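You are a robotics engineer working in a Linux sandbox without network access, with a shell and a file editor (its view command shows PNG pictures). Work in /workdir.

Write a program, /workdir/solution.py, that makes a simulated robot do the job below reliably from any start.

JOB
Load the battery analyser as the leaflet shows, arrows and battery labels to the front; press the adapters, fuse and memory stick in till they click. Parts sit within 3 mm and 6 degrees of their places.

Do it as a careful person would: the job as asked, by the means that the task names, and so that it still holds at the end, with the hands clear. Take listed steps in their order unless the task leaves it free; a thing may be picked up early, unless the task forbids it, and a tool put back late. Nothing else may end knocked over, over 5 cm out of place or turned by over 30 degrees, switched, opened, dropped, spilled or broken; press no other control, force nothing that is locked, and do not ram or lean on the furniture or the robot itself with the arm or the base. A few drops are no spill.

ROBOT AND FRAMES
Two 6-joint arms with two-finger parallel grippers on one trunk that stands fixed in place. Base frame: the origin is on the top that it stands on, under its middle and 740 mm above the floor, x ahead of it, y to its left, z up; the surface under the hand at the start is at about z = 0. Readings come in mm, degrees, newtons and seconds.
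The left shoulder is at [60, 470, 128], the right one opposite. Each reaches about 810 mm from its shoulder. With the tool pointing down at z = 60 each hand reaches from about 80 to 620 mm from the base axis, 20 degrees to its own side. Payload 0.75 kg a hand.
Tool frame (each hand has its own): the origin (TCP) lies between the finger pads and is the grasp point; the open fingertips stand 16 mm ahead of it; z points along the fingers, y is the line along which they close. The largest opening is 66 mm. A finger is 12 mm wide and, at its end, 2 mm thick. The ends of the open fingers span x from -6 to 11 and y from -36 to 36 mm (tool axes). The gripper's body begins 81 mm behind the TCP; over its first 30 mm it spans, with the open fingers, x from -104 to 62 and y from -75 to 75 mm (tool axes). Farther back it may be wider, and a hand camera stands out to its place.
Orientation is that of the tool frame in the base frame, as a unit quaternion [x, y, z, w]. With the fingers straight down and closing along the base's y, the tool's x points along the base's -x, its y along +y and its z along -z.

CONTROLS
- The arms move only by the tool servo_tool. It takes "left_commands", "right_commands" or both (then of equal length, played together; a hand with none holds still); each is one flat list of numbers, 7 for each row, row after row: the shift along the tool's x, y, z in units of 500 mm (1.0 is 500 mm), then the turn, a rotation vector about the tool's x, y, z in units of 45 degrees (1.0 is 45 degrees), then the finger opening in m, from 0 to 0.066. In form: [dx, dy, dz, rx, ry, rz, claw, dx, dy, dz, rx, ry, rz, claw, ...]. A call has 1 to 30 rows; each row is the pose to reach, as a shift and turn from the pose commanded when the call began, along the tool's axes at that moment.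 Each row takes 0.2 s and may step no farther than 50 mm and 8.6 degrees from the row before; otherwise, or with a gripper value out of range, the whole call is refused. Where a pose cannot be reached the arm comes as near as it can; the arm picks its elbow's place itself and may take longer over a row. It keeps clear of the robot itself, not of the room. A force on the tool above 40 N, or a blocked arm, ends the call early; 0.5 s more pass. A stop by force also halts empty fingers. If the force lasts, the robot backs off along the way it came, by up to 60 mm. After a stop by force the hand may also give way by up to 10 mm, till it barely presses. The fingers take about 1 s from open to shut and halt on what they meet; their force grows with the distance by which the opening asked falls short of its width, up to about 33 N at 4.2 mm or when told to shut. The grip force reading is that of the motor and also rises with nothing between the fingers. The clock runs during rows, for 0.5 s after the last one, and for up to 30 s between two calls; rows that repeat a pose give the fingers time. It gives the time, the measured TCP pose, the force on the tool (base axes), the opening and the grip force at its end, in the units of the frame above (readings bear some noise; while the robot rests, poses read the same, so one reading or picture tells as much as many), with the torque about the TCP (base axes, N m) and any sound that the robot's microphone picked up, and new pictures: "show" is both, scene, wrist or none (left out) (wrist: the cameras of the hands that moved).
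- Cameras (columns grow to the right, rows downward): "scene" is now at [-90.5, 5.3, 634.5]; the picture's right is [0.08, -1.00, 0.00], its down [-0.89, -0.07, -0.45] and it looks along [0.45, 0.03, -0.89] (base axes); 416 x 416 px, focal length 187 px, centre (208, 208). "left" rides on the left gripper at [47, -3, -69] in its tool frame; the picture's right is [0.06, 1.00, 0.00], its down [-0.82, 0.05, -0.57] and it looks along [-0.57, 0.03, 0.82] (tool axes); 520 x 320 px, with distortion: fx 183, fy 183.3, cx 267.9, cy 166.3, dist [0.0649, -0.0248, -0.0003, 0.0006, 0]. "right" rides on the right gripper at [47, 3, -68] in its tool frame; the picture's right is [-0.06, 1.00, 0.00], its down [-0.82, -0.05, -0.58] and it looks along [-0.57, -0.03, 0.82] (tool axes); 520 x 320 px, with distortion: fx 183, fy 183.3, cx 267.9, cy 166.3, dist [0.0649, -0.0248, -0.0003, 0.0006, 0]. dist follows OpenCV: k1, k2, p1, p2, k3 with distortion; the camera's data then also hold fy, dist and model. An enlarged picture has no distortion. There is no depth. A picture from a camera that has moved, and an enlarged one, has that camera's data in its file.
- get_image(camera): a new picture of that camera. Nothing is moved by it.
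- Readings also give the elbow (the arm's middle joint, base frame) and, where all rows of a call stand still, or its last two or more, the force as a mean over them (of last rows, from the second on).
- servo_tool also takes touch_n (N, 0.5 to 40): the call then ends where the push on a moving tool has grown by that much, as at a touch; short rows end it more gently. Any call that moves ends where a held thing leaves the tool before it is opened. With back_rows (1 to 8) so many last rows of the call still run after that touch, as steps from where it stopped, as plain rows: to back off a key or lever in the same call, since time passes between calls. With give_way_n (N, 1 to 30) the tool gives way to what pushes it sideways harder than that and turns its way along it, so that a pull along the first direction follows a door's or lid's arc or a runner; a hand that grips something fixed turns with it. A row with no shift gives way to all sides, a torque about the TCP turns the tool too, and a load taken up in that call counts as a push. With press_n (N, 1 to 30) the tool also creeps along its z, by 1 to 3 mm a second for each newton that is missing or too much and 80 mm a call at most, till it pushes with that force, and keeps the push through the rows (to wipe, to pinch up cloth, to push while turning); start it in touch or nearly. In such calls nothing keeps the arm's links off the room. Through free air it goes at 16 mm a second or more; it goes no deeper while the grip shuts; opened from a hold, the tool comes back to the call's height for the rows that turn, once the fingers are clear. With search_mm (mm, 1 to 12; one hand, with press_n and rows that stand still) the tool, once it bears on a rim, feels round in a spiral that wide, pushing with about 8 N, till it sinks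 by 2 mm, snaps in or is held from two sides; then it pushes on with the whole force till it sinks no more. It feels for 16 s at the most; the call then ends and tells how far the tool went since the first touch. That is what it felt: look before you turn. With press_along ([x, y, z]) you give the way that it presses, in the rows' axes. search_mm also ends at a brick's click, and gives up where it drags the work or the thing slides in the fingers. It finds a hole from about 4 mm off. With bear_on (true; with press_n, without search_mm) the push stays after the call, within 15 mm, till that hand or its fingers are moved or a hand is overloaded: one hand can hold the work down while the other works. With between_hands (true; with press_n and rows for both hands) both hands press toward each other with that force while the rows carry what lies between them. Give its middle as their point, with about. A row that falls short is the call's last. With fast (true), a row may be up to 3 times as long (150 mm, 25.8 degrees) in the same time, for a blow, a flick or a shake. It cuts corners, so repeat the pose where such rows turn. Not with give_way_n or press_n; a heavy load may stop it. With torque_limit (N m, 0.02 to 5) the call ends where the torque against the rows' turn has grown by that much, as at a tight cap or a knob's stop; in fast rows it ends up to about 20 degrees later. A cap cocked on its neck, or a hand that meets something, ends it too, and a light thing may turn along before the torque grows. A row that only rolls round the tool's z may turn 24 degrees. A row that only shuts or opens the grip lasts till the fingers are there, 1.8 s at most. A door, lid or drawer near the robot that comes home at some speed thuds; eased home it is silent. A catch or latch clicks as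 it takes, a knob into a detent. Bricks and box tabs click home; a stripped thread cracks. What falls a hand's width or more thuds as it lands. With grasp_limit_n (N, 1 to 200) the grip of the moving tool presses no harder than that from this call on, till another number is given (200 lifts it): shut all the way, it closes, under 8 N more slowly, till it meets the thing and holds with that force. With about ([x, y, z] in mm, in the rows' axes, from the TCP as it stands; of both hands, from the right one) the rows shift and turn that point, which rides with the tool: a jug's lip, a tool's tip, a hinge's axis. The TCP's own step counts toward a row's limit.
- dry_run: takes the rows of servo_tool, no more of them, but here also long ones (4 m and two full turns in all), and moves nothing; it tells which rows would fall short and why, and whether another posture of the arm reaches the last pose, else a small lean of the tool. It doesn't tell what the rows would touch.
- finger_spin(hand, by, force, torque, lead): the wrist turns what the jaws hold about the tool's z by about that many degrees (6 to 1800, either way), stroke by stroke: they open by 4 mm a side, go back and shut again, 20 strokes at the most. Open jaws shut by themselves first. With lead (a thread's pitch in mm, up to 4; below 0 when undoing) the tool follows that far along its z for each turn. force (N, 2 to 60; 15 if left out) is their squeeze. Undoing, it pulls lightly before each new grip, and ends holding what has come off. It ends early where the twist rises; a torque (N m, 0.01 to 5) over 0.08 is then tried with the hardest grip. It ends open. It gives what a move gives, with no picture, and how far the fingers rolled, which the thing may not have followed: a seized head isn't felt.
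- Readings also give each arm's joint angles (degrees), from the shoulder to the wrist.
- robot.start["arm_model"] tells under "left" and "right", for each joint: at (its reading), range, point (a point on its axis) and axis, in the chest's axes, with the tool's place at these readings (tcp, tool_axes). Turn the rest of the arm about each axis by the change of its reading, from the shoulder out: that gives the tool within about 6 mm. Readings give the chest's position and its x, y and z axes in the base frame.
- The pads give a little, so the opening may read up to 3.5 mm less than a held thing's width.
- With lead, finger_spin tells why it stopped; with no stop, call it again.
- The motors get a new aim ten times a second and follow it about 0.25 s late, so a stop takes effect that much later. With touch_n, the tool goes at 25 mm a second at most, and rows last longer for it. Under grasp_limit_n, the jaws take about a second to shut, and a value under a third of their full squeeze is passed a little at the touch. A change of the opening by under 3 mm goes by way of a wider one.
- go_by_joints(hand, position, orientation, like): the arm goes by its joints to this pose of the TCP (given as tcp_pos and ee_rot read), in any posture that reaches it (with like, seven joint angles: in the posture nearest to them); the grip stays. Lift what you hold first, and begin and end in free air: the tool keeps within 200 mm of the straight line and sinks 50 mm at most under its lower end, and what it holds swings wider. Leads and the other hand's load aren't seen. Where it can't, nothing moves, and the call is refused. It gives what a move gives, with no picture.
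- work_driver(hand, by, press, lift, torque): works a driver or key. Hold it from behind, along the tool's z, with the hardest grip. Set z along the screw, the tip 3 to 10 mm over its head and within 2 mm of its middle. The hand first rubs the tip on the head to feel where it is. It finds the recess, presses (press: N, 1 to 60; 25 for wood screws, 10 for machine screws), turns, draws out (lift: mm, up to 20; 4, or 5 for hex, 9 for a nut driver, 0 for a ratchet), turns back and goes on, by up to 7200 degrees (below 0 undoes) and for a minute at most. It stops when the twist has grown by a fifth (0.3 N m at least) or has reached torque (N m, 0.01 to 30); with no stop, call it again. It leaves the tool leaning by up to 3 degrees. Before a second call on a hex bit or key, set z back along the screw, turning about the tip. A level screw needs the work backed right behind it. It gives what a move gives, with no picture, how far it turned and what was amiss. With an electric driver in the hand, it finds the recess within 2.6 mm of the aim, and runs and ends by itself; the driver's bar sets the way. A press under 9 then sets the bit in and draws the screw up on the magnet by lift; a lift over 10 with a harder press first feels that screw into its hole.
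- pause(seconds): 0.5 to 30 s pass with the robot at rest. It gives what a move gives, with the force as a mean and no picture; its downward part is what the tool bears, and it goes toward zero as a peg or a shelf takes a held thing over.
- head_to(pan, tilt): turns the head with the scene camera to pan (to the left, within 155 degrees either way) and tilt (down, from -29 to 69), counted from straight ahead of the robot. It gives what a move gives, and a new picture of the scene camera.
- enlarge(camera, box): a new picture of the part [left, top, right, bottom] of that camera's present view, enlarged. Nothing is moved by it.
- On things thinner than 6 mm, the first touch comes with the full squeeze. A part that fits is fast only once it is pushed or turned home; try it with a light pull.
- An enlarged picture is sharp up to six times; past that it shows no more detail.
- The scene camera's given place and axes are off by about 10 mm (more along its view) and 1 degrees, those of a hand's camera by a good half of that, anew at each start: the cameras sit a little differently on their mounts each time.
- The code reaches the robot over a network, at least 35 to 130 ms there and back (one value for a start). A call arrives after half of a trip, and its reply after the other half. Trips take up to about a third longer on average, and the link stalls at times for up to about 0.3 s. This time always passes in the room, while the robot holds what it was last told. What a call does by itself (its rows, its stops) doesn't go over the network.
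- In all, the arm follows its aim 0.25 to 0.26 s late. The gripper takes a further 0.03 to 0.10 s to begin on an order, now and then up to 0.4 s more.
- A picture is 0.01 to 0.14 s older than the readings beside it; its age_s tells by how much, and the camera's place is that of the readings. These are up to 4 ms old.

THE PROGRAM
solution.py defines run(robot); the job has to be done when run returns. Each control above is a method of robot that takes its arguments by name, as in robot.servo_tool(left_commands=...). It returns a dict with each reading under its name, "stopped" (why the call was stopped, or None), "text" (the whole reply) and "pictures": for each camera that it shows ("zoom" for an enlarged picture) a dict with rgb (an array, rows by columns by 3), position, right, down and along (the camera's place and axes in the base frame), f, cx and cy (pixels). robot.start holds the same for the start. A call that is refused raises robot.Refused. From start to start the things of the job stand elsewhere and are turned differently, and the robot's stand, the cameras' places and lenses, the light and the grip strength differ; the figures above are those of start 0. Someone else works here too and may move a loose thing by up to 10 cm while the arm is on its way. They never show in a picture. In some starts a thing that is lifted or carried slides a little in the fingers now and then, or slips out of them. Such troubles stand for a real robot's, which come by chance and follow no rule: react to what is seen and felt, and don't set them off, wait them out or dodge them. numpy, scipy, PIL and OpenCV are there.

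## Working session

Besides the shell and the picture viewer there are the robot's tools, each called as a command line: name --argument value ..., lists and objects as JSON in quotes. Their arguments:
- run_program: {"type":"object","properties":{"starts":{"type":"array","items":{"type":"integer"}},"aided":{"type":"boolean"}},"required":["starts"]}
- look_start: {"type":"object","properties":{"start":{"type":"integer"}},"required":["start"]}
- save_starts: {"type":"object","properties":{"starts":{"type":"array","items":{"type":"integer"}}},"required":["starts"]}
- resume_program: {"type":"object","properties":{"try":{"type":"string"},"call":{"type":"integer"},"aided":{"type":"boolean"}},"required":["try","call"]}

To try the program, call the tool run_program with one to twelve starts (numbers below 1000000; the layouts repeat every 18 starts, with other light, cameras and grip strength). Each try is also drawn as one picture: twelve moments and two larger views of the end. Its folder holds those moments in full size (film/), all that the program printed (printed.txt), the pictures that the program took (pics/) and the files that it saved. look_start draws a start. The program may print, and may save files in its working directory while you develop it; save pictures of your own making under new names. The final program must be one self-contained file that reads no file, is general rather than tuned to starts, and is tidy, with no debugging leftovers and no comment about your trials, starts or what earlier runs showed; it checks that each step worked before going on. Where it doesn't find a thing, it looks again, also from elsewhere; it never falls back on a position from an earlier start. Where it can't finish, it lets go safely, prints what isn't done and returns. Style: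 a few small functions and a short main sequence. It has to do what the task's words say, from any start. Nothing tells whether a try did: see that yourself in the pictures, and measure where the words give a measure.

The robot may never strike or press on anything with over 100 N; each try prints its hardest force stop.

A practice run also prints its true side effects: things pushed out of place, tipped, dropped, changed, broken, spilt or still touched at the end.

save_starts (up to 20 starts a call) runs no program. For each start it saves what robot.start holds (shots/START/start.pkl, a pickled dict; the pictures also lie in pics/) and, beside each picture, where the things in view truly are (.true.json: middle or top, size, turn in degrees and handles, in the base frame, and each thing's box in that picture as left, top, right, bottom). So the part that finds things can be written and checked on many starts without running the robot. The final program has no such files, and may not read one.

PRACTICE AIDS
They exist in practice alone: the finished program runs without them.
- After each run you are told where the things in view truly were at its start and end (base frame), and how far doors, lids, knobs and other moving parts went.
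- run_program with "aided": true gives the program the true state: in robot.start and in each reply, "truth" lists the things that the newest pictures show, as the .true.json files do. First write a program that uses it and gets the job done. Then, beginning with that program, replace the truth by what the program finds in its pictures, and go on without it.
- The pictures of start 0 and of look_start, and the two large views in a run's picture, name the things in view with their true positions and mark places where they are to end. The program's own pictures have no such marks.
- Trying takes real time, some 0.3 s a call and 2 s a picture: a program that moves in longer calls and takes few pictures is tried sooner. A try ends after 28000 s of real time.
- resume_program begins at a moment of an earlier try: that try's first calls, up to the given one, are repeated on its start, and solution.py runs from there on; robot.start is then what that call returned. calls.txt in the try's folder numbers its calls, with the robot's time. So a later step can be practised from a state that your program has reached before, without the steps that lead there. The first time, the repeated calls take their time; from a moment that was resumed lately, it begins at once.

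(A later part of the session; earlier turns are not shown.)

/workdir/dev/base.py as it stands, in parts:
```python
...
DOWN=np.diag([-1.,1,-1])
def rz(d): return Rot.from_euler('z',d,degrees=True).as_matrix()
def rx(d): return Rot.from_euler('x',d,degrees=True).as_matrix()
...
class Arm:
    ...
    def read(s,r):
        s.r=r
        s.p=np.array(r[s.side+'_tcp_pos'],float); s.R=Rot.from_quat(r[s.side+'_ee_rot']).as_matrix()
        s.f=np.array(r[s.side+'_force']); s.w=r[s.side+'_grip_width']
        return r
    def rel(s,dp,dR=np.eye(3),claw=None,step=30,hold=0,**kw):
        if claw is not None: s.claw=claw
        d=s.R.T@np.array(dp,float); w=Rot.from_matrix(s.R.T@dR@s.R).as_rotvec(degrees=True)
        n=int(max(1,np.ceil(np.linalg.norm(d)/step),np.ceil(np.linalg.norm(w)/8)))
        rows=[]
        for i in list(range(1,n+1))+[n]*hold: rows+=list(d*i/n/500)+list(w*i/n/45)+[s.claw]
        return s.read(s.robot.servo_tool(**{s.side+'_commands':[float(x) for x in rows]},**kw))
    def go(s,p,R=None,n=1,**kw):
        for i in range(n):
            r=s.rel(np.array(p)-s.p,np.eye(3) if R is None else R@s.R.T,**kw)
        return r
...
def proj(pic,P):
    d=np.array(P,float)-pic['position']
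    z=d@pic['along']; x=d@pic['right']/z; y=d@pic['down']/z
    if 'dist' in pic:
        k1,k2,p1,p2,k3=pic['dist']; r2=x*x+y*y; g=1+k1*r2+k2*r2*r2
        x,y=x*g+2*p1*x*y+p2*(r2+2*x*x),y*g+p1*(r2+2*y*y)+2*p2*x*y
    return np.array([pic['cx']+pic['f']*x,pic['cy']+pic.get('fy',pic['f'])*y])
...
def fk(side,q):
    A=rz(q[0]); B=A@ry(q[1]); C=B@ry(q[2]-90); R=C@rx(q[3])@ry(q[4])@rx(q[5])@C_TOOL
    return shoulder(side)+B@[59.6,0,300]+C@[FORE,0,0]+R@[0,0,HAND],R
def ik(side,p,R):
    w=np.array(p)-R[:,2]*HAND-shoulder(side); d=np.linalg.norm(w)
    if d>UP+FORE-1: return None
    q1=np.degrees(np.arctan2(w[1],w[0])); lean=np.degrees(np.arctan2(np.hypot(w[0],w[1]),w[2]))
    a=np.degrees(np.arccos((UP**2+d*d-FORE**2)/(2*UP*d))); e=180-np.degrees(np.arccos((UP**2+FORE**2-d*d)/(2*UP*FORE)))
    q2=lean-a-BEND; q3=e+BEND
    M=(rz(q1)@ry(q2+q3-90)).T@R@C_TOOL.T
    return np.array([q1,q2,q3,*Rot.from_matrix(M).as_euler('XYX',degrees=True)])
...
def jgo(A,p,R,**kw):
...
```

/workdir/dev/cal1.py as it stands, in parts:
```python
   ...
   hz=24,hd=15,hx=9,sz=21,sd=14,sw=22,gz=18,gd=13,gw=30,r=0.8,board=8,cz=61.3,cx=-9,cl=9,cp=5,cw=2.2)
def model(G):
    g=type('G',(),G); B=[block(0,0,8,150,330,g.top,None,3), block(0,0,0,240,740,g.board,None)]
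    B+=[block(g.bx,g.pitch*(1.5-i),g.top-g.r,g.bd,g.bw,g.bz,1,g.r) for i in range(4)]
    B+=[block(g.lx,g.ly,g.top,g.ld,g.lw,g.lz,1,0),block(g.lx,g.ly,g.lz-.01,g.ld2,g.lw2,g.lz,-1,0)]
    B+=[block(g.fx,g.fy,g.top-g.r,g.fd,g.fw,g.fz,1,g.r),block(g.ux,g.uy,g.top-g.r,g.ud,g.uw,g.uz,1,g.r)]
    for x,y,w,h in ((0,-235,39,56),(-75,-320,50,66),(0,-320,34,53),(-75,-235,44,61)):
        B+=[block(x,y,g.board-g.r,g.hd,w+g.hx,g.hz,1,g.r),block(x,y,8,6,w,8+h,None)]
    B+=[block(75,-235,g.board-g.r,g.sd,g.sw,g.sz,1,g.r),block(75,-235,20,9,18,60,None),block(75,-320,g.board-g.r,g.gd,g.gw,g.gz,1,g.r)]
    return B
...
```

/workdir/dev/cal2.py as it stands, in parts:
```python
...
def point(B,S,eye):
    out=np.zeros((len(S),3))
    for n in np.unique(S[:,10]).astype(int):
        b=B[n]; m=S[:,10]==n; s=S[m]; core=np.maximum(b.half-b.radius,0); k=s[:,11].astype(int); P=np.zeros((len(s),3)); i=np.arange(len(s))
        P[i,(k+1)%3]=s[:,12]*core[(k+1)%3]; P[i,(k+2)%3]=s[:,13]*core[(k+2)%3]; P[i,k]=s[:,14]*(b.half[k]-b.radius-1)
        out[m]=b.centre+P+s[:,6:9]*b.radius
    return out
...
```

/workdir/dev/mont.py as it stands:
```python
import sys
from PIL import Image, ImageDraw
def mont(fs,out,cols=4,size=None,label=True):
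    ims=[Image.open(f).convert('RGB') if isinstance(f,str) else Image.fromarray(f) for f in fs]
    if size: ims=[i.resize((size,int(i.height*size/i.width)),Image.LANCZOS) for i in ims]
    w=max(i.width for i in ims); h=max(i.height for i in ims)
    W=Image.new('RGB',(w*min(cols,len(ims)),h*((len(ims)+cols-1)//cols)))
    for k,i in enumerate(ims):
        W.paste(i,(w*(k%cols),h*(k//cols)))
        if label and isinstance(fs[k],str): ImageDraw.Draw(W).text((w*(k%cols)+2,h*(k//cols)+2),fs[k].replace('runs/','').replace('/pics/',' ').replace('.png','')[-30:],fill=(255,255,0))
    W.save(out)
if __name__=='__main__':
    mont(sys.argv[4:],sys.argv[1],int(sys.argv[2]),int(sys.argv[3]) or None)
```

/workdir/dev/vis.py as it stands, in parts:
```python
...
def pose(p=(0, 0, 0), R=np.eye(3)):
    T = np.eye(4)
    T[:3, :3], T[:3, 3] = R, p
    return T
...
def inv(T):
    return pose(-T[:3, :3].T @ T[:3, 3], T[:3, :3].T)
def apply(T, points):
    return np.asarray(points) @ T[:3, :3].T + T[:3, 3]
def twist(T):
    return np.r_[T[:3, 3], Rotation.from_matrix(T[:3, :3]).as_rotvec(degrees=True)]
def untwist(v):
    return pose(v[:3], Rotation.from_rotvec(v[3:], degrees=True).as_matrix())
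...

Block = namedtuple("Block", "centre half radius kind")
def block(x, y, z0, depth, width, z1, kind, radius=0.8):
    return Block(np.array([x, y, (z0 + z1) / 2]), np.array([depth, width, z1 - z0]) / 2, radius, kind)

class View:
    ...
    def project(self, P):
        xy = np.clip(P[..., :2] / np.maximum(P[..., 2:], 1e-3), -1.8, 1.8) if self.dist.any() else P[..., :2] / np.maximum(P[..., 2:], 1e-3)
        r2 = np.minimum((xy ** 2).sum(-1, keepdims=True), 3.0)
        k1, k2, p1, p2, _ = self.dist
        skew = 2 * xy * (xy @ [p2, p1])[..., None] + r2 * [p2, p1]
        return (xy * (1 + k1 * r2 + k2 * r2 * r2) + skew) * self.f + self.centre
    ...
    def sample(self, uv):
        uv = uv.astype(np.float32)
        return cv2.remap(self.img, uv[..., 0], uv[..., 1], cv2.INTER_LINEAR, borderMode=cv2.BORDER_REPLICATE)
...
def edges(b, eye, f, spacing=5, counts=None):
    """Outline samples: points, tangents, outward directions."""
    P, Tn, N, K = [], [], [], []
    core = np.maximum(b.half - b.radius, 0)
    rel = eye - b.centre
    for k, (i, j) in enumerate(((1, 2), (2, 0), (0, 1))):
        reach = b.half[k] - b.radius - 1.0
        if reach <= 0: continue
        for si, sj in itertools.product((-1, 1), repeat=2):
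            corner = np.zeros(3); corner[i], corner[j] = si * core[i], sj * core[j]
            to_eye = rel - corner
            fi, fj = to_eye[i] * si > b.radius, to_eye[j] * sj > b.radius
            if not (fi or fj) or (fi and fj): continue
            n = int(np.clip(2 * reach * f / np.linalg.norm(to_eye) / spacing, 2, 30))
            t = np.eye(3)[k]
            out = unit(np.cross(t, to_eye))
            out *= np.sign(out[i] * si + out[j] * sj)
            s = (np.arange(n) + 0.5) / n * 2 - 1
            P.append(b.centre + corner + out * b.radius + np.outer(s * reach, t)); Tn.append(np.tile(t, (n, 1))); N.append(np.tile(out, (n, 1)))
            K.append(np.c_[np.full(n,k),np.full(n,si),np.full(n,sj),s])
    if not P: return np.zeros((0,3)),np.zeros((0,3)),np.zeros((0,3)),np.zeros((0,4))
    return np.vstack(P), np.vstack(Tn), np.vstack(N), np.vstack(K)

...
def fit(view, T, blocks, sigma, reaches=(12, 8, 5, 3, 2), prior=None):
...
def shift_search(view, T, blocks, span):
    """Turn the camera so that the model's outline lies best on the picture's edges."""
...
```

View /workdir/view/a.png

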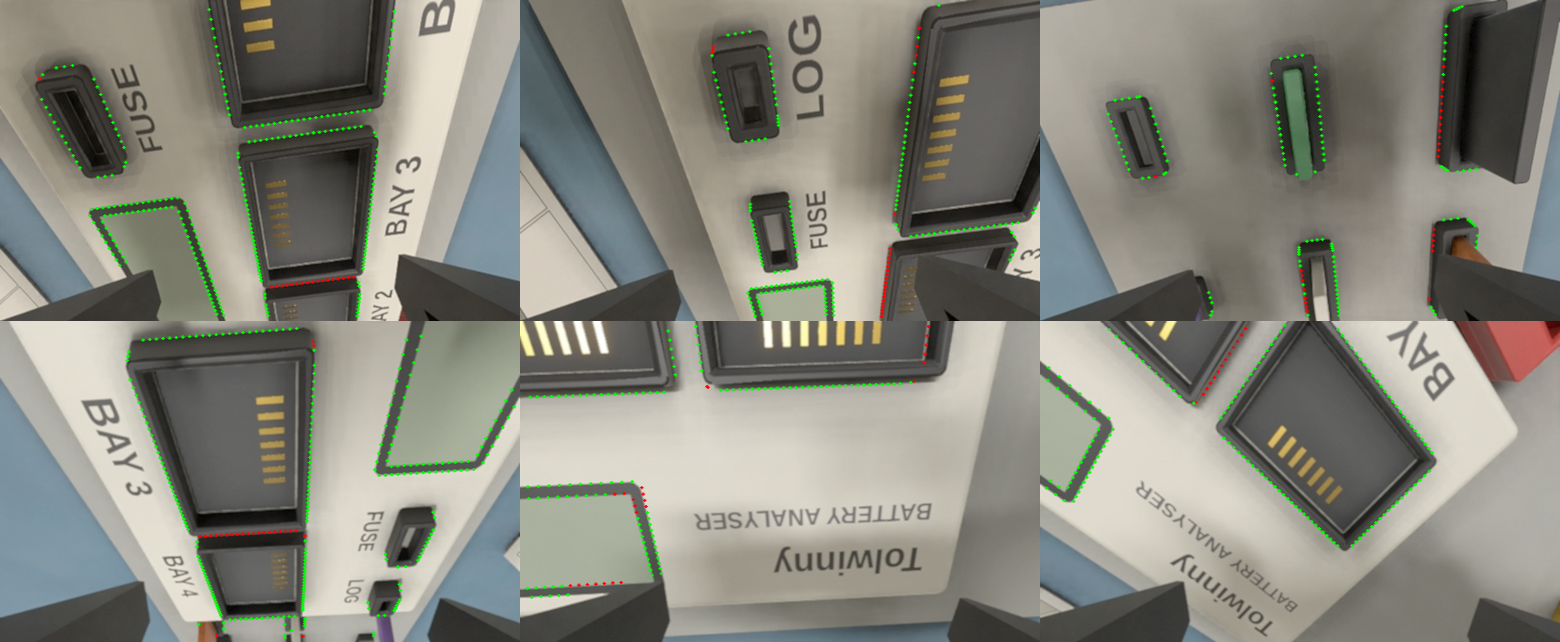

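```bash
cd /workdir; python3 - <<'E'
import re
s=open('dev/vis.py').read()
s=s.replace('''Block = namedtuple("Block", "centre half radius kind")
def block(x, y, z0, depth, width, z1, kind, radius=0.8):
    return Block(np.array([x, y, (z0 + z1) / 2]), np.array([depth, width, z1 - z0]) / 2, radius, kind)''','''Block = namedtuple("Block", "centre half radius kind foot")
def block(x, y, z0, depth, width, z1, kind, radius=0.8, foot=True):
    return Block(np.array([x, y, (z0 + z1) / 2]), np.array([depth, width, z1 - z0]) / 2, radius, kind, foot)''')
s=s.replace('''            corner = np.zeros(3); corner[i], corner[j] = si * core[i], sj * core[j]
            to_eye = rel - corner
            fi, fj = to_eye[i] * si > b.radius, to_eye[j] * sj > b.radius''','''            r = 0 if b.foot and (2, -1) in ((i, si), (j, sj)) else b.radius
            corner = np.zeros(3); corner[i], corner[j] = si * (b.half[i] - r), sj * (b.half[j] - r)
            to_eye = rel - corner
            fi, fj = to_eye[i] * si > r, to_eye[j] * sj > r''').replace("corner + out * b.radius +","corner + out * r +")
open('dev/vis.py','w').write(s)
s=open('dev/cal1.py').read()
s=s.replace('g.top-g.r','g.top').replace('g.board-g.r','g.board').replace('g.bz,1,g.r','g.bz,1,g.rb').replace('g.hz,1,g.r','g.hz,1,g.rh').replace('g.sz,1,g.r','g.sz,1,g.rh').replace('g.gz,1,g.r','g.gz,1,g.rh').replace('r=0.8,','r=1.5,rb=1.5,rh=1.5,')
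s=s.replace("def model(G):","G.update({'top': 59.5, 'bx': -22, 'pitch': 75, 'bd': 48.0, 'bw': 66.0, 'bz': 69.3, 'lx': 46.1, 'ld': 39.02, 'lw': 105.66, 'ld2': 31.78, 'lw2': 98.12, 'lz': 59.6, 'fx': 48, 'fy': -85, 'fd': 14, 'fw': 30, 'fz': 69.5, 'ux': 48, 'uy': -135, 'ud': 14, 'uw': 22, 'uz': 71.5, 'hz': 24, 'hd': 18, 'hx': 10, 'sz': 20, 'sd': 16, 'sw': 24, 'gz': 18, 'gd': 16, 'gw': 32})\ndef model(G):")
open('dev/cal1.py','w').write(s)
s=open('dev/cal2.py').read()
s=s.replace("core=np.maximum(b.half-b.radius,0); k=s[:,11].astype(int);","k=s[:,11].astype(int); r=np.where(b.foot&(((k==0)&(s[:,13]<0))|((k==1)&(s[:,12]<0))),0,b.radius);").replace("core[(k+1)%3]","(b.half[(k+1)%3]-r)").replace("core[(k+2)%3]","(b.half[(k+2)%3]-r)").replace("s[:,6:9]*b.radius","s[:,6:9]*r[:,None]")
open('dev/cal2.py','w').write(s)
E
python3 dev/cal1.py; python3 dev/cal2.py | tail -12
```

```text
4 0.11780954935201852 0.8914634674520334
[[-0.   -0.    0.   -0.   -0.01  0.28  0.13 -0.  ]
 [ 0.   -0.    0.   -0.    0.05  0.13  0.05  0.  ]
 [-0.   -0.    0.   -0.    0.1   0.13  0.07  0.  ]
 [ 0.   -0.   -0.   -0.    0.04  0.23  0.09 -0.  ]]
{'top': 59.87, 'bx': -22.13, 'pitch': 74.96, 'bd': 48.12, 'bw': 66.13, 'bz': 69.73, 'lx': 46.1, 'ld': 39.03, 'lw': 105.65, 'ld2': 31.77, 'lw2': 98.1, 'lz': 59.81, 'fx': 47.77, 'fy': -84.95, 'fd': 14.0, 'fw': 29.91, 'fz': 69.96, 'ux': 47.82, 'uy': -135.05, 'ud': 14.02, 'uw': 21.9, 'uz': 71.79, 'hz': 25.0, 'hd': 18.25, 'hx': 10.29, 'sz': 20.21, 'sd': 16.44, 'sw': 24.14, 'gz': 17.92, 'gd': 16.4, 'gw': 32.28, 'r': 2.45, 'rb': 2.53, 'rh': 2.81}
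5 0.11610064493019712 0.8914060469548645
[[-0.   -0.03  0.22 -0.12 -0.01  0.17  0.33 -0.2 ]
 [ 0.03 -0.28 -0.06 -0.08  0.11 -0.46 -0.01 -0.1 ]
 [ 0.   -0.11  0.09 -0.07  0.1  -0.11  0.15 -0.1 ]
 [ 0.11 -0.54 -0.2  -0.08  0.26 -0.88 -0.11 -0.15]]
{'top': 59.88, 'bx': -22.1, 'pitch': 74.97, 'bd': 48.22, 'bw': 66.22, 'bz': 69.83, 'lx': 46.13, 'ld': 39.16, 'lw': 105.77, 'ld2': 31.63, 'lw2': 97.97, 'lz': 59.83, 'fx': 47.81, 'fy': -84.95, 'fd': 14.1, 'fw': 30.02, 'fz': 70.02, 'ux': 47.84, 'uy': -135.04, 'ud': 14.11, 'uw': 21.99, 'uz': 71.89, 'hz': 25.13, 'hd': 18.38, 'hx': 10.4, 'sz': 20.32, 'sd': 16.58, 'sw': 24.28, 'gz': 18.02, 'gd': 16.54, 'gw': 32.41, 'r': 2.47, 'rb': 2.59, 'rh': 2.87}
```

```bash
cd /workdir; cat > dev/cal3.py <<'E'
import sys,pickle; sys.path.insert(0,'dev')
from vis import *
from base import fk,ik
from cal1 import model
from scipy.optimize import least_squares
np.set_printoptions(precision=2,suppress=True,linewidth=200)
G=pickle.load(open('dev/G.pkl','rb')); B=model(G)
data=pickle.load(open('dev/cal1.pkl','rb')); A=pose([317,1,0]); out=[]
for s,d,T,q,M in data:
    if q<.5: continue
    v=View(d['pics'][0]); v.free=M
    T,q,n=fit(v,T,B,[100,100,100,10,10,10],(3,2,2))
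    r=d['r']; side=d['side']; H=pose(r[side+'_tcp_pos'],Rotation.from_quat(r[side+'_ee_rot']).as_matrix())
    out.append(dict(s=s,side=side,cam=A@inv(T),read=v.T,H=H,q=q,n=n,small=len(d['pics'])==1,f=r[side+'_force']))
pickle.dump(out,open('dev/cal3.pkl','wb'))
E
python3 dev/cal3.py; cat > dev/cal4.py <<'E'
import sys,pickle; sys.path.insert(0,'dev')
from vis import *
from base import fk,ik,shoulder
from scipy.optimize import least_squares
np.set_printoptions(precision=2,suppress=True,linewidth=200)
O=pickle.load(open('dev/cal3.pkl','rb'))
def grav(side,q):
    # levers of the weight about joints 2..5
    def h(q):
        p,R=fk(side,q); w=p-R[:,2]*199.7
        e=np.sin(np.radians(90-q[1]-11.2))*306
        return np.array([e*1.2+(w[2])*2.0+(p[2]-w[2])*0.6*1.0]).sum()/1000
    return np.array([(h(q+np.eye(6)[j]*.01)-h(q))/np.radians(.01) for j in range(6)])
for s in (5,10):
  for side in('right','left'):
    S=[o for o in O if o['s']==s and o['side']==side and o['q']>.75 and o['n']>100]
    X=np.mean([twist(inv(o['H'])@o['read']) for o in S],0); X=untwist(X)
    for o in S: H=o['read']@inv(X); o['qq']=ik(side,H[:3,3],H[:3,:3]); o['g']=grav(side,o['qq'])
    big=[o for o in S if not o['small']]; small=[o for o in S if o['small']]
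    def pred(o,x): 
        return untwist(np.r_[x[18:21],0,0,0])@pose(*fk(side,o['qq']+x[:6]-x[12:18]*o['g']))@untwist(x[6:12])@X
    def err(o,x):
        P=pred(o,x); C=o['cam']; tcp=inv(X)
        return np.r_[(C@tcp)[:3,3]-(P@tcp)[:3,3],Rotation.from_matrix(C[:3,:3]@P[:3,:3].T).as_rotvec(degrees=True)]
    for name,pri in (('offsets',[3]*6+[5,5,5,.5,.5,.5]+[1e-3]*6+[1e-3]*3),('+grav',[3]*6+[5,5,5,.5,.5,.5]+[1e-3,3,3,20,20,1e-3]+[1e-3]*3),('+base',[3]*6+[5,5,5,.5,.5,.5]+[1e-3,3,3,20,20,1e-3]+[5]*3)):
        r=least_squares(lambda x:np.r_[np.ravel([err(o,x)/[1,1,1,.3,.3,.3] for o in big]),x/pri],np.zeros(21))
        print(s,side,name,len(big),'rms',np.std([err(o,r.x) for o in big],axis=0),'\n    ',r.x)
    if s==5 and side=='right':
        for o in big: print('   ',o['qq'],err(o,r.x))
    e=np.array([err(o,r.x) for o in small]); print('small',e.mean(0),e.std(0),np.ptp(e,axis=0))
    if s==5 and side=='right':
        for o in small: print('   ',o['qq']-small[0]['qq'],err(o,r.x))
E
python3 dev/cal4.py
```

```text
5 right offsets 15 rms [1.09 0.92 1.09 0.24 0.33 0.1 ] 
     [-1.   -0.14 -0.71  1.24  1.93  2.12  4.48 -0.03 -6.31 -0.3   0.85  0.06 -0.   -0.   -0.   -0.    0.   -0.    0.   -0.   -0.  ]
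5 right +grav 15 rms [0.92 1.02 0.83 0.25 0.31 0.11] 
     [-1.04  0.59 -0.37  1.32  1.93  2.06  4.6  -0.03 -6.34 -0.2   0.8   0.06 -0.   -0.67 -0.73  0.22  7.21 -0.    0.   -0.   -0.  ]
5 right +base 15 rms [0.61 0.49 0.85 0.2  0.27 0.1 ] 
     [-0.17 -0.32  0.79  1.36  1.93  2.86  4.22  0.48 -7.63 -0.08  0.81  0.08  0.   -0.24 -1.79  0.42  0.29  0.    7.01 -2.34 -2.03]
    [ 54.63  15.6   86.28  -0.37  78.07 -35.59] [ 1.29  0.44 -0.03  0.    0.6   0.11]
    [ 53.72  15.35  90.23  13.98  59.36 -41.84] [-0.44  0.21 -0.73  0.27 -0.24 -0.13]
    [ 56.31  20.33  84.19  25.65  47.8  -46.54] [-0.53 -0.64 -0.41  0.43  0.06 -0.08]
    [ 45.39  15.97  92.11  16.17  58.64 -51.37] [-0.35  0.58 -1.62 -0.02  0.34 -0.09]
    [50.84 24.78 73.94 -0.14 81.27 51.03] [-0.8  -0.14 -0.44 -0.12 -0.32 -0.04]
    [ 63.44  12.62  92.45 -25.09  65.1   72.04] [-0.33  0.56  0.93  0.09  0.06  0.05]
    [ 68.97  21.4   76.85 -24.16  73.58  74.39] [ 0.08  0.5   0.9   0.08  0.16 -0.02]
    [60.08 15.21 82.08 -4.17 69.29 17.1 ] [ 0.48  0.24  0.08 -0.22  0.03 -0.01]
    [54.36 14.48 83.88  0.02 81.46 99.49] [-0.23 -0.45 -0.3   0.09  0.14 -0.05]
    [ 56.82  16.94  82.28  -0.16  80.74 137.12] [ 0.25 -0.05  0.19  0.24  0.35  0.  ]
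    [ 48.45   2.28 102.32   0.09  75.06 -41.85] [-0.13 -0.22 -0.17  0.15 -0.31  0.04]
    [ 36.35  -4.42 114.18  -0.04  70.22 -53.69] [ 0.15  0.48 -0.59 -0.38  0.16  0.17]
    [ 29.1  -23.08 136.07  26.09  56.78 -73.22] [-0.58 -0.55  0.27 -0.2   0.08  0.25]
    [ 48.57   0.11  91.39  -0.02  88.1  -41.73] [ 0.01 -1.08 -0.37  0.07 -0.39 -0.13]
    [69.11  7.45 86.04 -0.17 86.74 24.31] [1.39 0.03 2.21 0.1  0.19 0.01]
small [ 0.66  0.35 -0.3   0.12  0.42  0.04] [0.18 0.13 0.12 0.04 0.1  0.01] [0.66 0.45 0.48 0.12 0.35 0.04]
    [0. 0. 0. 0. 0. 0.] [ 0.74  0.29 -0.35  0.13  0.44  0.05]
    [-0.02  0.2   0.03  0.    0.   -0.03] [ 0.76  0.33 -0.48  0.13  0.39  0.06]
    [-0.23  0.38  0.    0.05 -0.   -0.24] [ 0.5   0.29 -0.4   0.14  0.39  0.05]
    [-0.27  0.52  0.05  0.06 -0.05 -0.29] [ 0.86  0.27 -0.12  0.13  0.5   0.06]
    [-0.4   0.55  0.02  0.09 -0.05 -0.42] [ 0.63  0.4  -0.09  0.07  0.48  0.06]
    [-0.59  0.74 -0.13  0.12  0.06 -0.57] [ 0.53  0.17 -0.19  0.07  0.39  0.07]
    [-1.11  1.31 -0.98  0.18  0.48 -1.06] [ 0.63  0.46 -0.45  0.06  0.47  0.04]
    [-1.12  1.33 -1.02  0.18  0.49 -1.06] [ 0.59  0.46 -0.47  0.07  0.43  0.04]
    [-1.12  1.33 -1.02  0.19  0.49 -1.06] [ 0.72  0.5  -0.42  0.07  0.49  0.04]
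    [-1.12  1.34 -1.01  0.19  0.49 -1.06] [ 0.59  0.5  -0.36  0.07  0.43  0.04]
    [-1.11  1.34 -0.99  0.18  0.48 -1.05] [ 0.72  0.44 -0.39  0.1   0.49  0.03]
    [-0.95  1.37 -0.78  0.17  0.48 -0.94] [ 0.8   0.28 -0.29  0.06  0.48  0.06]
    [-0.35  1.37 -0.21  0.15  0.26 -0.38] [ 0.52  0.41 -0.22  0.08  0.46  0.06]
    [-0.29  1.35 -0.18  0.15  0.24 -0.25] [ 0.66  0.37 -0.22  0.12  0.51  0.07]
    [-0.17  1.31 -0.17  0.15  0.27 -0.11] [ 0.67  0.5  -0.36  0.1   0.44  0.03]
    [-0.13  1.3  -0.18  0.15  0.26 -0.1 ] [ 0.5   0.55 -0.35  0.14  0.41  0.05]
    [ 0.03  1.36 -0.25  0.15  0.25  0.07] [ 0.41  0.42 -0.12  0.08  0.4   0.04]
    [ 0.03  1.36 -0.29  0.15  0.26  0.07] [ 0.39  0.4  -0.17  0.08  0.41  0.04]
    [ 0.52  1.52 -1.43  0.02  0.36  0.69] [ 0.32  0.13 -0.2   0.13  0.19  0.03]
    [ 0.52  1.54 -1.48  0.01  0.37  0.7 ] [ 0.37  0.17 -0.23  0.18  0.21  0.02]
    [ 0.53  1.55 -1.5   0.01  0.38  0.71] [ 0.42  0.1  -0.24  0.17  0.24  0.03]
    [ 0.53  1.54 -1.46  0.01  0.37  0.71] [ 0.43  0.15 -0.22  0.16  0.19  0.03]
    [ 0.53  1.53 -1.44  0.01  0.38  0.66] [ 0.45  0.27 -0.27  0.11  0.2   0.03]
    [ 0.49  1.52 -1.25 -0.01  0.39  0.56] [ 0.39  0.24 -0.33  0.16  0.21  0.02]
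    [ 0.06  1.47 -0.09 -0.01  0.29  0.05] [ 0.67  0.54 -0.25  0.07  0.49  0.04]
    [-0.19  1.44 -0.07  0.02  0.28 -0.15] [ 0.75  0.46 -0.32  0.09  0.52  0.06]
    [-0.2   1.37 -0.08  0.02  0.31 -0.16] [ 0.64  0.47 -0.35  0.09  0.49  0.05]
    [-0.18  1.35 -0.05  0.03  0.34 -0.16] [ 0.81  0.4  -0.12  0.11  0.48  0.04]
    [-0.17  1.29 -0.06  0.02  0.53 -0.15] [ 0.89  0.34 -0.27  0.14  0.54  0.04]
    [-0.17  1.16 -0.08  0.02  0.67 -0.12] [ 0.98  0.43 -0.2   0.14  0.53  0.03]
    [-0.16  0.99 -0.71  0.03  1.69  0.06] [ 0.86  0.12 -0.26  0.16  0.47  0.03]
    [-0.16  0.95 -0.72  0.03  1.7   0.07] [ 0.95  0.18 -0.25  0.15  0.49  0.04]
    [-0.17  0.94 -0.74  0.03  1.69  0.06] [ 0.89  0.19 -0.26  0.17  0.52  0.04]
    [-0.18  0.86 -0.71  0.02  1.52  0.06] [ 0.83  0.37 -0.49  0.17  0.46  0.04]
    [-0.17  0.85 -0.72  0.01  1.38  0.08] [ 0.91  0.35 -0.52  0.15  0.47  0.05]
    [-0.17  0.83 -0.69  0.01  1.26  0.07] [ 0.86  0.4  -0.57  0.15  0.43  0.03]
    [-0.2   0.84 -0.25  0.03  0.43 -0.01] [ 0.76  0.47 -0.3   0.12  0.47  0.03]
5 left offsets 14 rms [1.01 0.9  2.51 0.47 0.47 0.22] 
     [-0.15  0.81 -1.31  2.3   2.54  4.4  -2.16 -3.44  8.67  0.08 -0.09  0.12  0.   -0.   -0.   -0.    0.    0.    0.   -0.    0.  ]
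5 left +grav 14 rms [0.8  0.89 2.06 0.51 0.44 0.25] 
     [-0.12  2.19 -0.34  2.25  2.52  4.43 -1.54 -3.43  7.97 -0.04 -0.14  0.12  0.   -1.14 -1.91 -2.22  7.27  0.    0.   -0.    0.  ]
5 left +base 14 rms [0.63 0.51 1.98 0.44 0.45 0.16] 
     [-0.85  0.65  1.42  2.23  1.99  3.73 -1.28 -3.59  9.03 -0.14 -0.32  0.1  -0.   -0.75 -1.67  4.29  3.3  -0.    8.8  -2.47  2.72]
small [-0.19  0.45 -0.42 -0.26 -0.24 -0.05] [0.4  1.37 0.27 0.08 0.27 0.02] [1.49 3.98 1.02 0.35 0.91 0.08]
10 right offsets 15 rms [0.89 0.61 0.4  0.27 0.7  0.17] 
     [ 0.72 -0.52  0.74 -0.98 -1.39 -2.06 -4.06  4.19 -5.88  0.55 -0.27 -0.06  0.    0.   -0.   -0.   -0.   -0.   -0.   -0.   -0.  ]
10 right +grav 15 rms [0.88 0.63 0.36 0.26 0.69 0.17] 
     [ 0.74 -0.94  1.51 -1.01 -1.45 -2.03 -4.05  4.13 -6.    0.51 -0.22 -0.06  0.    0.4  -1.2  -1.93 -1.53 -0.   -0.    0.   -0.  ]
10 right +base 15 rms [0.79 0.59 0.36 0.25 0.69 0.17] 
     [ 0.55 -0.81  1.16 -1.02 -1.14 -2.22 -4.08  4.08 -7.31  0.48 -0.16 -0.06 -0.    0.36 -1.32 -3.89 -1.94  0.   -1.7   0.29 -2.92]
small [ 0.1   0.   -0.37  0.16 -0.2   0.06] [0.17 0.12 0.13 0.04 0.06 0.02] [0.79 0.58 0.68 0.19 0.25 0.07]
10 left offsets 14 rms [0.49 0.33 0.96 0.15 0.24 0.09] 
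     [ 0.81 -0.48  0.43 -2.45 -0.39 -0.51  3.21  1.32 -0.71  0.61 -0.03 -0.01 -0.   -0.   -0.    0.   -0.    0.    0.    0.   -0.  ]
10 left +grav 14 rms [0.46 0.34 0.95 0.15 0.22 0.09] 
     [ 0.81 -0.09  0.21 -2.44 -0.37 -0.51  3.3   1.3  -0.9   0.6  -0.05 -0.01  0.   -0.33  0.31  0.19 -0.23 -0.    0.    0.    0.  ]
10 left +base 14 rms [0.42 0.32 0.96 0.15 0.22 0.09] 
     [ 0.76  0.17  0.07 -2.46 -0.41 -0.56  3.17  1.22 -0.63  0.58 -0.06 -0.02  0.   -0.4   0.3   0.57 -0.53 -0.   -0.16  1.12  0.83]
small [ 0.01  0.04 -0.51 -0.21  0.1  -0.03] [0.44 0.16 0.25 0.03 0.22 0.02] [1.89 0.91 1.43 0.14 0.8  0.09]
```

```bash
cd /workdir; cat dev/base.py > solution.py; cat >> solution.py <<'E'
def run(robot):
    T={t['name']:t for t in robot.start['truth']}
    L=Arm(robot,'left'); R=Arm(robot,'right'); D=[]
    L.go([330,420,280],DOWN); R.go([330,-420,280],DOWN)
    r=robot.head_to(pan=0,tilt=55)
    pic=r['pictures']['scene']; D.append(dict(side='scene',pics=[pic],truth=T))
    def zoom(P,h=35):
        u,v=proj(pic,P); return robot.enlarge(camera='scene',box=[int(u-h),int(v-h),int(u+h),int(v+h)])['pictures']['zoom']
    D[0]['pics']+=[zoom(T['battery analyser']['centre'],70)]+[zoom(T[n]['centre']) for n in T if 'adapter' in n or 'fuse' in n or 'white' in n]
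    def shot(A,tag,box=[170,90,370,210],extra=[]):
        pics=[robot.get_image(camera=A.side)['pictures'][A.side],robot.enlarge(camera=A.side,box=box)['pictures']['zoom']]
        D.append(dict(side=A.side,tag=tag,pics=pics+extra,r={k:v for k,v in A.r.items() if k!='pictures'}))
    for A,sg in ((R,1),(L,-1)):
        for c in (0.066,0.045,0.025,0.008):
            A.rel([0,0,0],claw=c); shot(A,'finger')
        A.rel([0,0,0],claw=0.066)
    for n in T:
        if 'adapter' in n or 'fuse' in n or 'stick' in n:
            A=L if 'adapter' in n else R
            p=np.array(T[n]['centre'])
            jgo(A,[p[0],p[1],200],DOWN)
            for yaw,dz in ((0,65),(70 if A is R else -70,65)):
                RR=rz(yaw)@DOWN; jgo(A,p+[0,0,dz+(10 if 'stick' in n else 0)]-RR[:,0]*(-10),RR); shot(A,n,[170,0,370,130])
            jgo(A,[p[0],p[1],200],DOWN)
    jgo(L,[330,420,280],DOWN)
    p=np.array([230,-150,230]); v=p-[0,0,-60]-pic['position']; v/=np.linalg.norm(v)
    z=np.array([0,1,0.]); z=z-v*(z@v); z/=np.linalg.norm(z)
    for RR in (np.c_[np.cross(v,z),v,z],np.c_[v,np.cross(z,v),z]):
        jgo(R,[250,-200,280],rx(40)@rz(45)@DOWN); jgo(R,p+[0,80,60],RR); R.go(p+[0,80,60],RR); shot(R,'body',extra=[zoom(R.p-R.R[:,2]*90,50)])
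    pickle.dump(D,open('data.pkl','wb'))
E
```

```text
(no output)
```

run_program --starts '[10,4]' --aided true

```text
start 10: the program ran to its end; ended at 105 s after 100 calls; force stops 0; side effects: none; picture: runs/007_start10/film.png
truly, at the start (base frame, mm): white battery middle [317.0, -234.0, 36.0], turned -90.0 degrees; black battery middle [242.0, -319.0, 41.0], turned -90.0 degrees; green battery middle [317.0, -319.0, 35.0], turned -90.0 degrees; orange battery middle [242.0, -234.0, 39.0], turned -90.0 degrees; blue adapter middle [355.0, 245.0, 22.0], turned 165.0 degrees; red adapter middle [432.0, 324.0, 22.0], turned -29.0 degrees; yellow adapter middle [345.0, 369.0, 22.0], turned -121.0 degrees; grey adapter middle [167.0, 241.0, 18.0], turned 151.0 degrees; memory stick middle [392.0, -234.0, 34.0], turned -90.0 degrees; blade fuse middle [284.0, -392.0, 14.0], turned 144.0 degrees; battery analyser middle [317.0, 1.0, 40.0], turned -90.0 degrees; analyser board middle [317.0, 1.0, 12.0], turned -90.0 degrees; analyser leaflet middle [576.0, -23.0, 133.0], turned -92.0 degrees
truly, at the end (base frame, mm): white battery middle [317.0, -234.0, 36.0], turned -90.0 degrees; black battery middle [242.0, -319.0, 41.0], turned -90.0 degrees; green battery middle [317.0, -319.0, 35.0], turned -90.0 degrees; orange battery middle [242.0, -234.0, 39.0], turned -90.0 degrees; blue adapter middle [355.0, 245.0, 22.0], turned 165.0 degrees; red adapter middle [432.0, 324.0, 22.0], turned -29.0 degrees; yellow adapter middle [345.0, 369.0, 22.0], turned -121.0 degrees; grey adapter middle [167.0, 241.0, 18.0], turned 151.0 degrees; memory stick middle [392.0, -234.0, 34.0], turned -90.0 degrees; blade fuse middle [284.0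, -392.0, 14.0], turned 144.0 degrees; battery analyser middle [317.0, 1.0, 40.0], turned -90.0 degrees; analyser board middle [317.0, 1.0, 12.0], turned -90.0 degrees; analyser leaflet middle [576.0, -23.0, 133.0], turned -92.0 degrees

start 4: the program ran to its end; ended at 109 s after 100 calls; force stops 0; side effects: none; picture: runs/007_start4/film.png
truly, at the start (base frame, mm): white battery middle [217.0, -234.0, 36.0], turned -90.0 degrees; black battery middle [142.0, -319.0, 41.0], turned -90.0 degrees; green battery middle [217.0, -319.0, 35.0], turned -90.0 degrees; orange battery middle [142.0, -234.0, 39.0], turned -90.0 degrees; blue adapter middle [351.0, 323.0, 20.0], turned -66.0 degrees; red adapter middle [207.0, 387.0, 19.0], turned -8.0 degrees; yellow adapter middle [151.0, 264.0, 22.0], turned -46.0 degrees; grey adapter middle [88.0, 162.0, 20.0], turned 65.0 degrees; memory stick middle [292.0, -234.0, 34.0], turned -90.0 degrees; blade fuse middle [80.0, -256.0, 5.0], turned 79.0 degrees; analyser leaflet middle [469.0, -33.0, 133.0], turned -88.0 degrees; battery analyser middle [217.0, 1.0, 40.0], turned -90.0 degrees; analyser board middle [217.0, 1.0, 12.0], turned -90.0 degrees
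truly, at the end (base frame, mm): white battery middle [217.0, -234.0, 36.0], turned -90.0 degrees; black battery middle [142.0, -319.0, 41.0], turned -90.0 degrees; green battery middle [217.0, -319.0, 35.0], turned -90.0 degrees; orange battery middle [142.0, -234.0, 39.0], turned -90.0 degrees; blue adapter middle [351.0, 323.0, 20.0], turned -66.0 degrees; red adapter middle [207.0, 387.0, 19.0], turned -8.0 degrees; yellow adapter middle [151.0, 264.0, 22.0], turned -46.0 degrees; grey adapter middle [88.0, 162.0, 20.0], turned 65.0 degrees; memory stick middle [292.0, -234.0, 34.0], turned -90.0 degrees; blade fuse middle [80.0, -256.0, 5.0], turned 79.0 degrees; battery analyser middle [217.0, 1.0, 40.0], turned -90.0 degrees; analyser board middle [217.0, 1.0, 12.0], turned -90.0 degrees; analyser leaflet middle [469.0, -33.0, 133.0], turned -88.0 degrees
```

```bash
cd /workdir; python3 - <<'E'
import pickle,sys; sys.path.insert(0,'dev')
from mont import *
from vis import *
from base import fk,ik
from cal1 import model
G=pickle.load(open('dev/G.pkl','rb')); B=model(G)
D=pickle.load(open('runs/007_start10/data.pkl','rb'))
g=lambda a:(255*(a/255.)**0.55).astype('uint8')
A=pose([317,1,0]); v=View(D[0]['pics'][1])
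T,q,n=max((fit(v,T,B,[15,15,15,2,2,2]) for T in shift_search(v,inv(v.T)@A,B,30)),key=lambda r:r[1]); print(q,n,twist(inv(v.T)@A@inv(T)))
cam=A@inv(T)
ims=[]
for d,ax in zip([d for d in D if d.get('tag')=='body'],(0,1)):
    r=d['r']; qq=ik('right',r['right_tcp_pos'],Rotation.from_quat(r['right_ee_rot']).as_matrix())
    H=pose(*fk('right',qq+[0.72,-0.52,0.74,-0.98,-1.39,-2.06])); z=View(d['pics'][2]); s=3
    a,zz=np.meshgrid(np.arange(-120,90,1/s),np.arange(-190,30,1/s)); P=np.zeros(a.shape+(3,)); P[...,ax]=a; P[...,2]=zz
    im=g(z.sample(z.project(apply(inv(cam)@H,P))))
    for i in range(-120,90,20):
        cv2.putText(im,str(i),((i+120)*s-8,10),0,.35,(255,0,0))
        for j in range(-180,30,20): cv2.circle(im,((i+120)*s,(j+190)*s),1,(255,0,0),-1); cv2.putText(im,str(j),(0,(j+190)*s+4),0,.35,(255,0,0))
    ims.append(im)
mont(ims,'view/a.png',2)
F=[d for d in D if d.get('tag')=='finger']
mont([g(d['pics'][k]['rgb']) for k in (1,0) for d in (F[0],F[2],F[7])],'view/b.png',3)
E
```

```text
1.0 285 [ 3.26  9.87 15.75  0.1   1.25  0.92]
```

View /workdir/view/a.png

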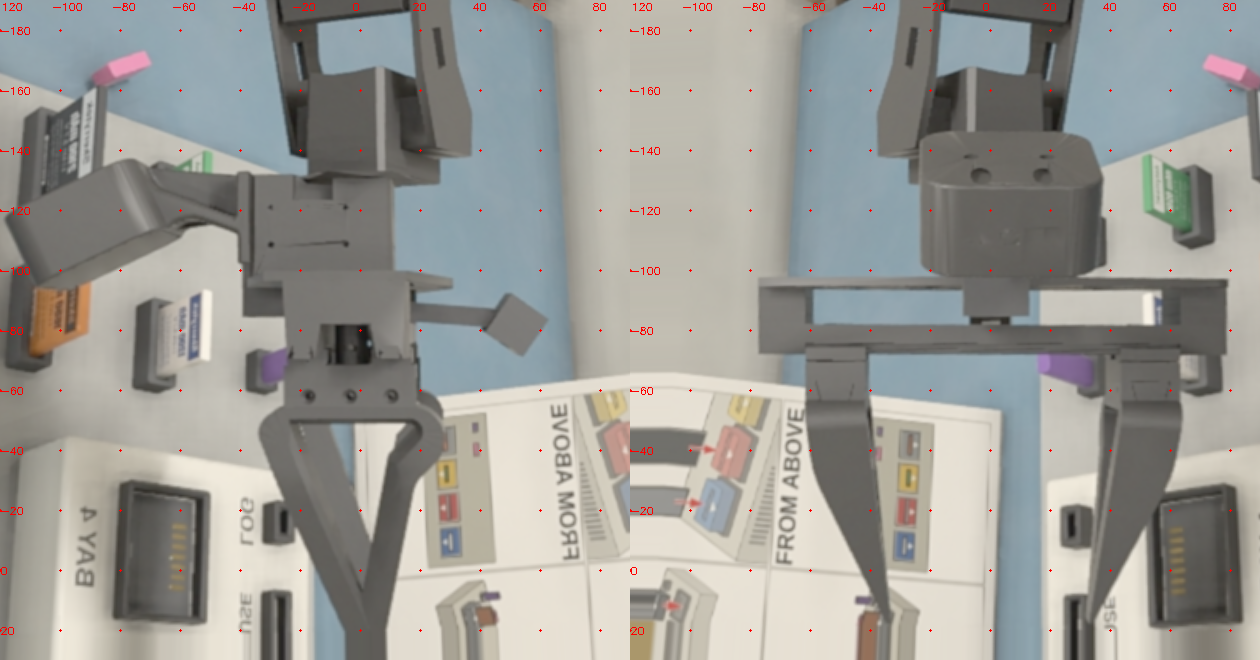

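View /workdir/view/b.png

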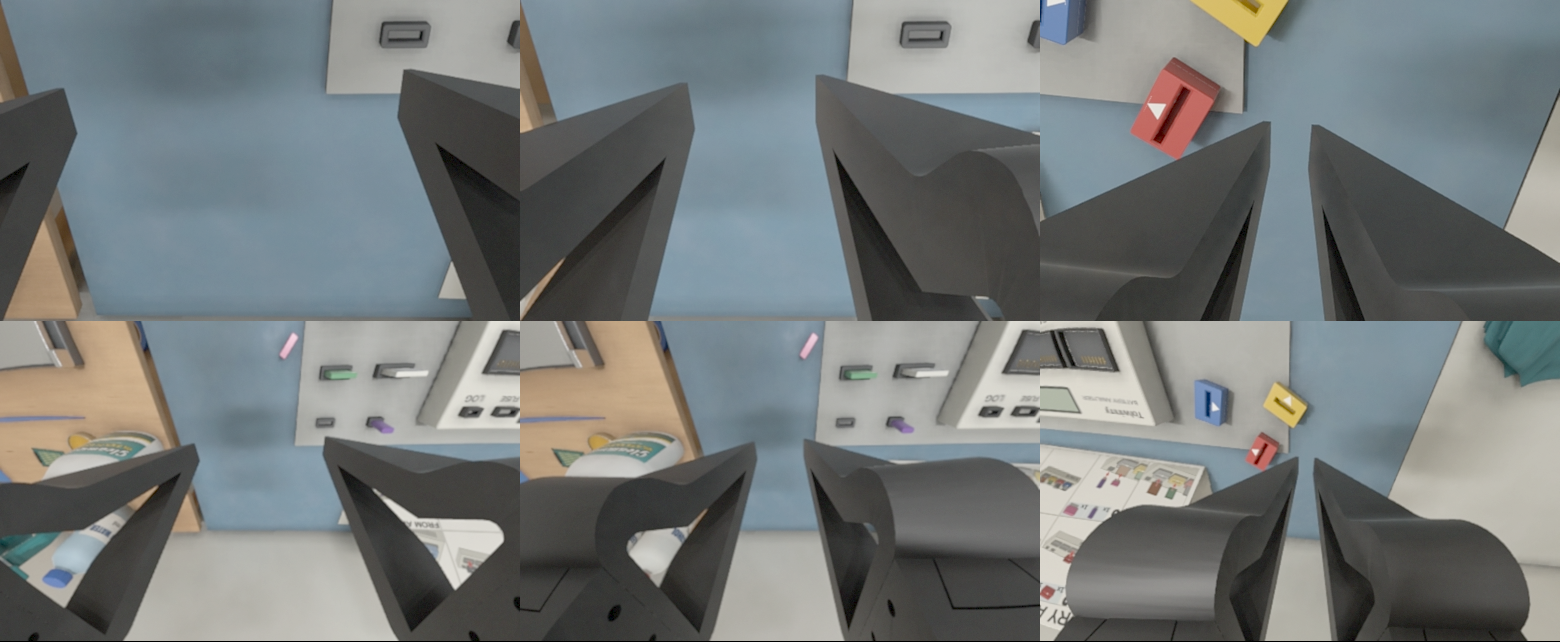

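```bash
cd /workdir; python3 - <<'E'
import pickle,sys; sys.path.insert(0,'dev')
from mont import *
g=lambda a:(255*(a/255.)**0.7).astype('uint8')
ims=[]
D=pickle.load(open('runs/007_start10/data.pkl','rb'))
P=[d for d in D if d.get('tag') not in(None,'finger','body')]
ims+=[g(P[i]['pics'][1]['rgb']) for i in (0,5,7,8,10,11)]
D=pickle.load(open('runs/007_start4/data.pkl','rb'))
P=[d for d in D if d.get('tag') not in(None,'finger','body')]
ims+=[g(P[i]['pics'][1]['rgb']) for i in (6,10,11)]
mont(ims,'view/a.png',3)
E
```

```text
(no output)
```

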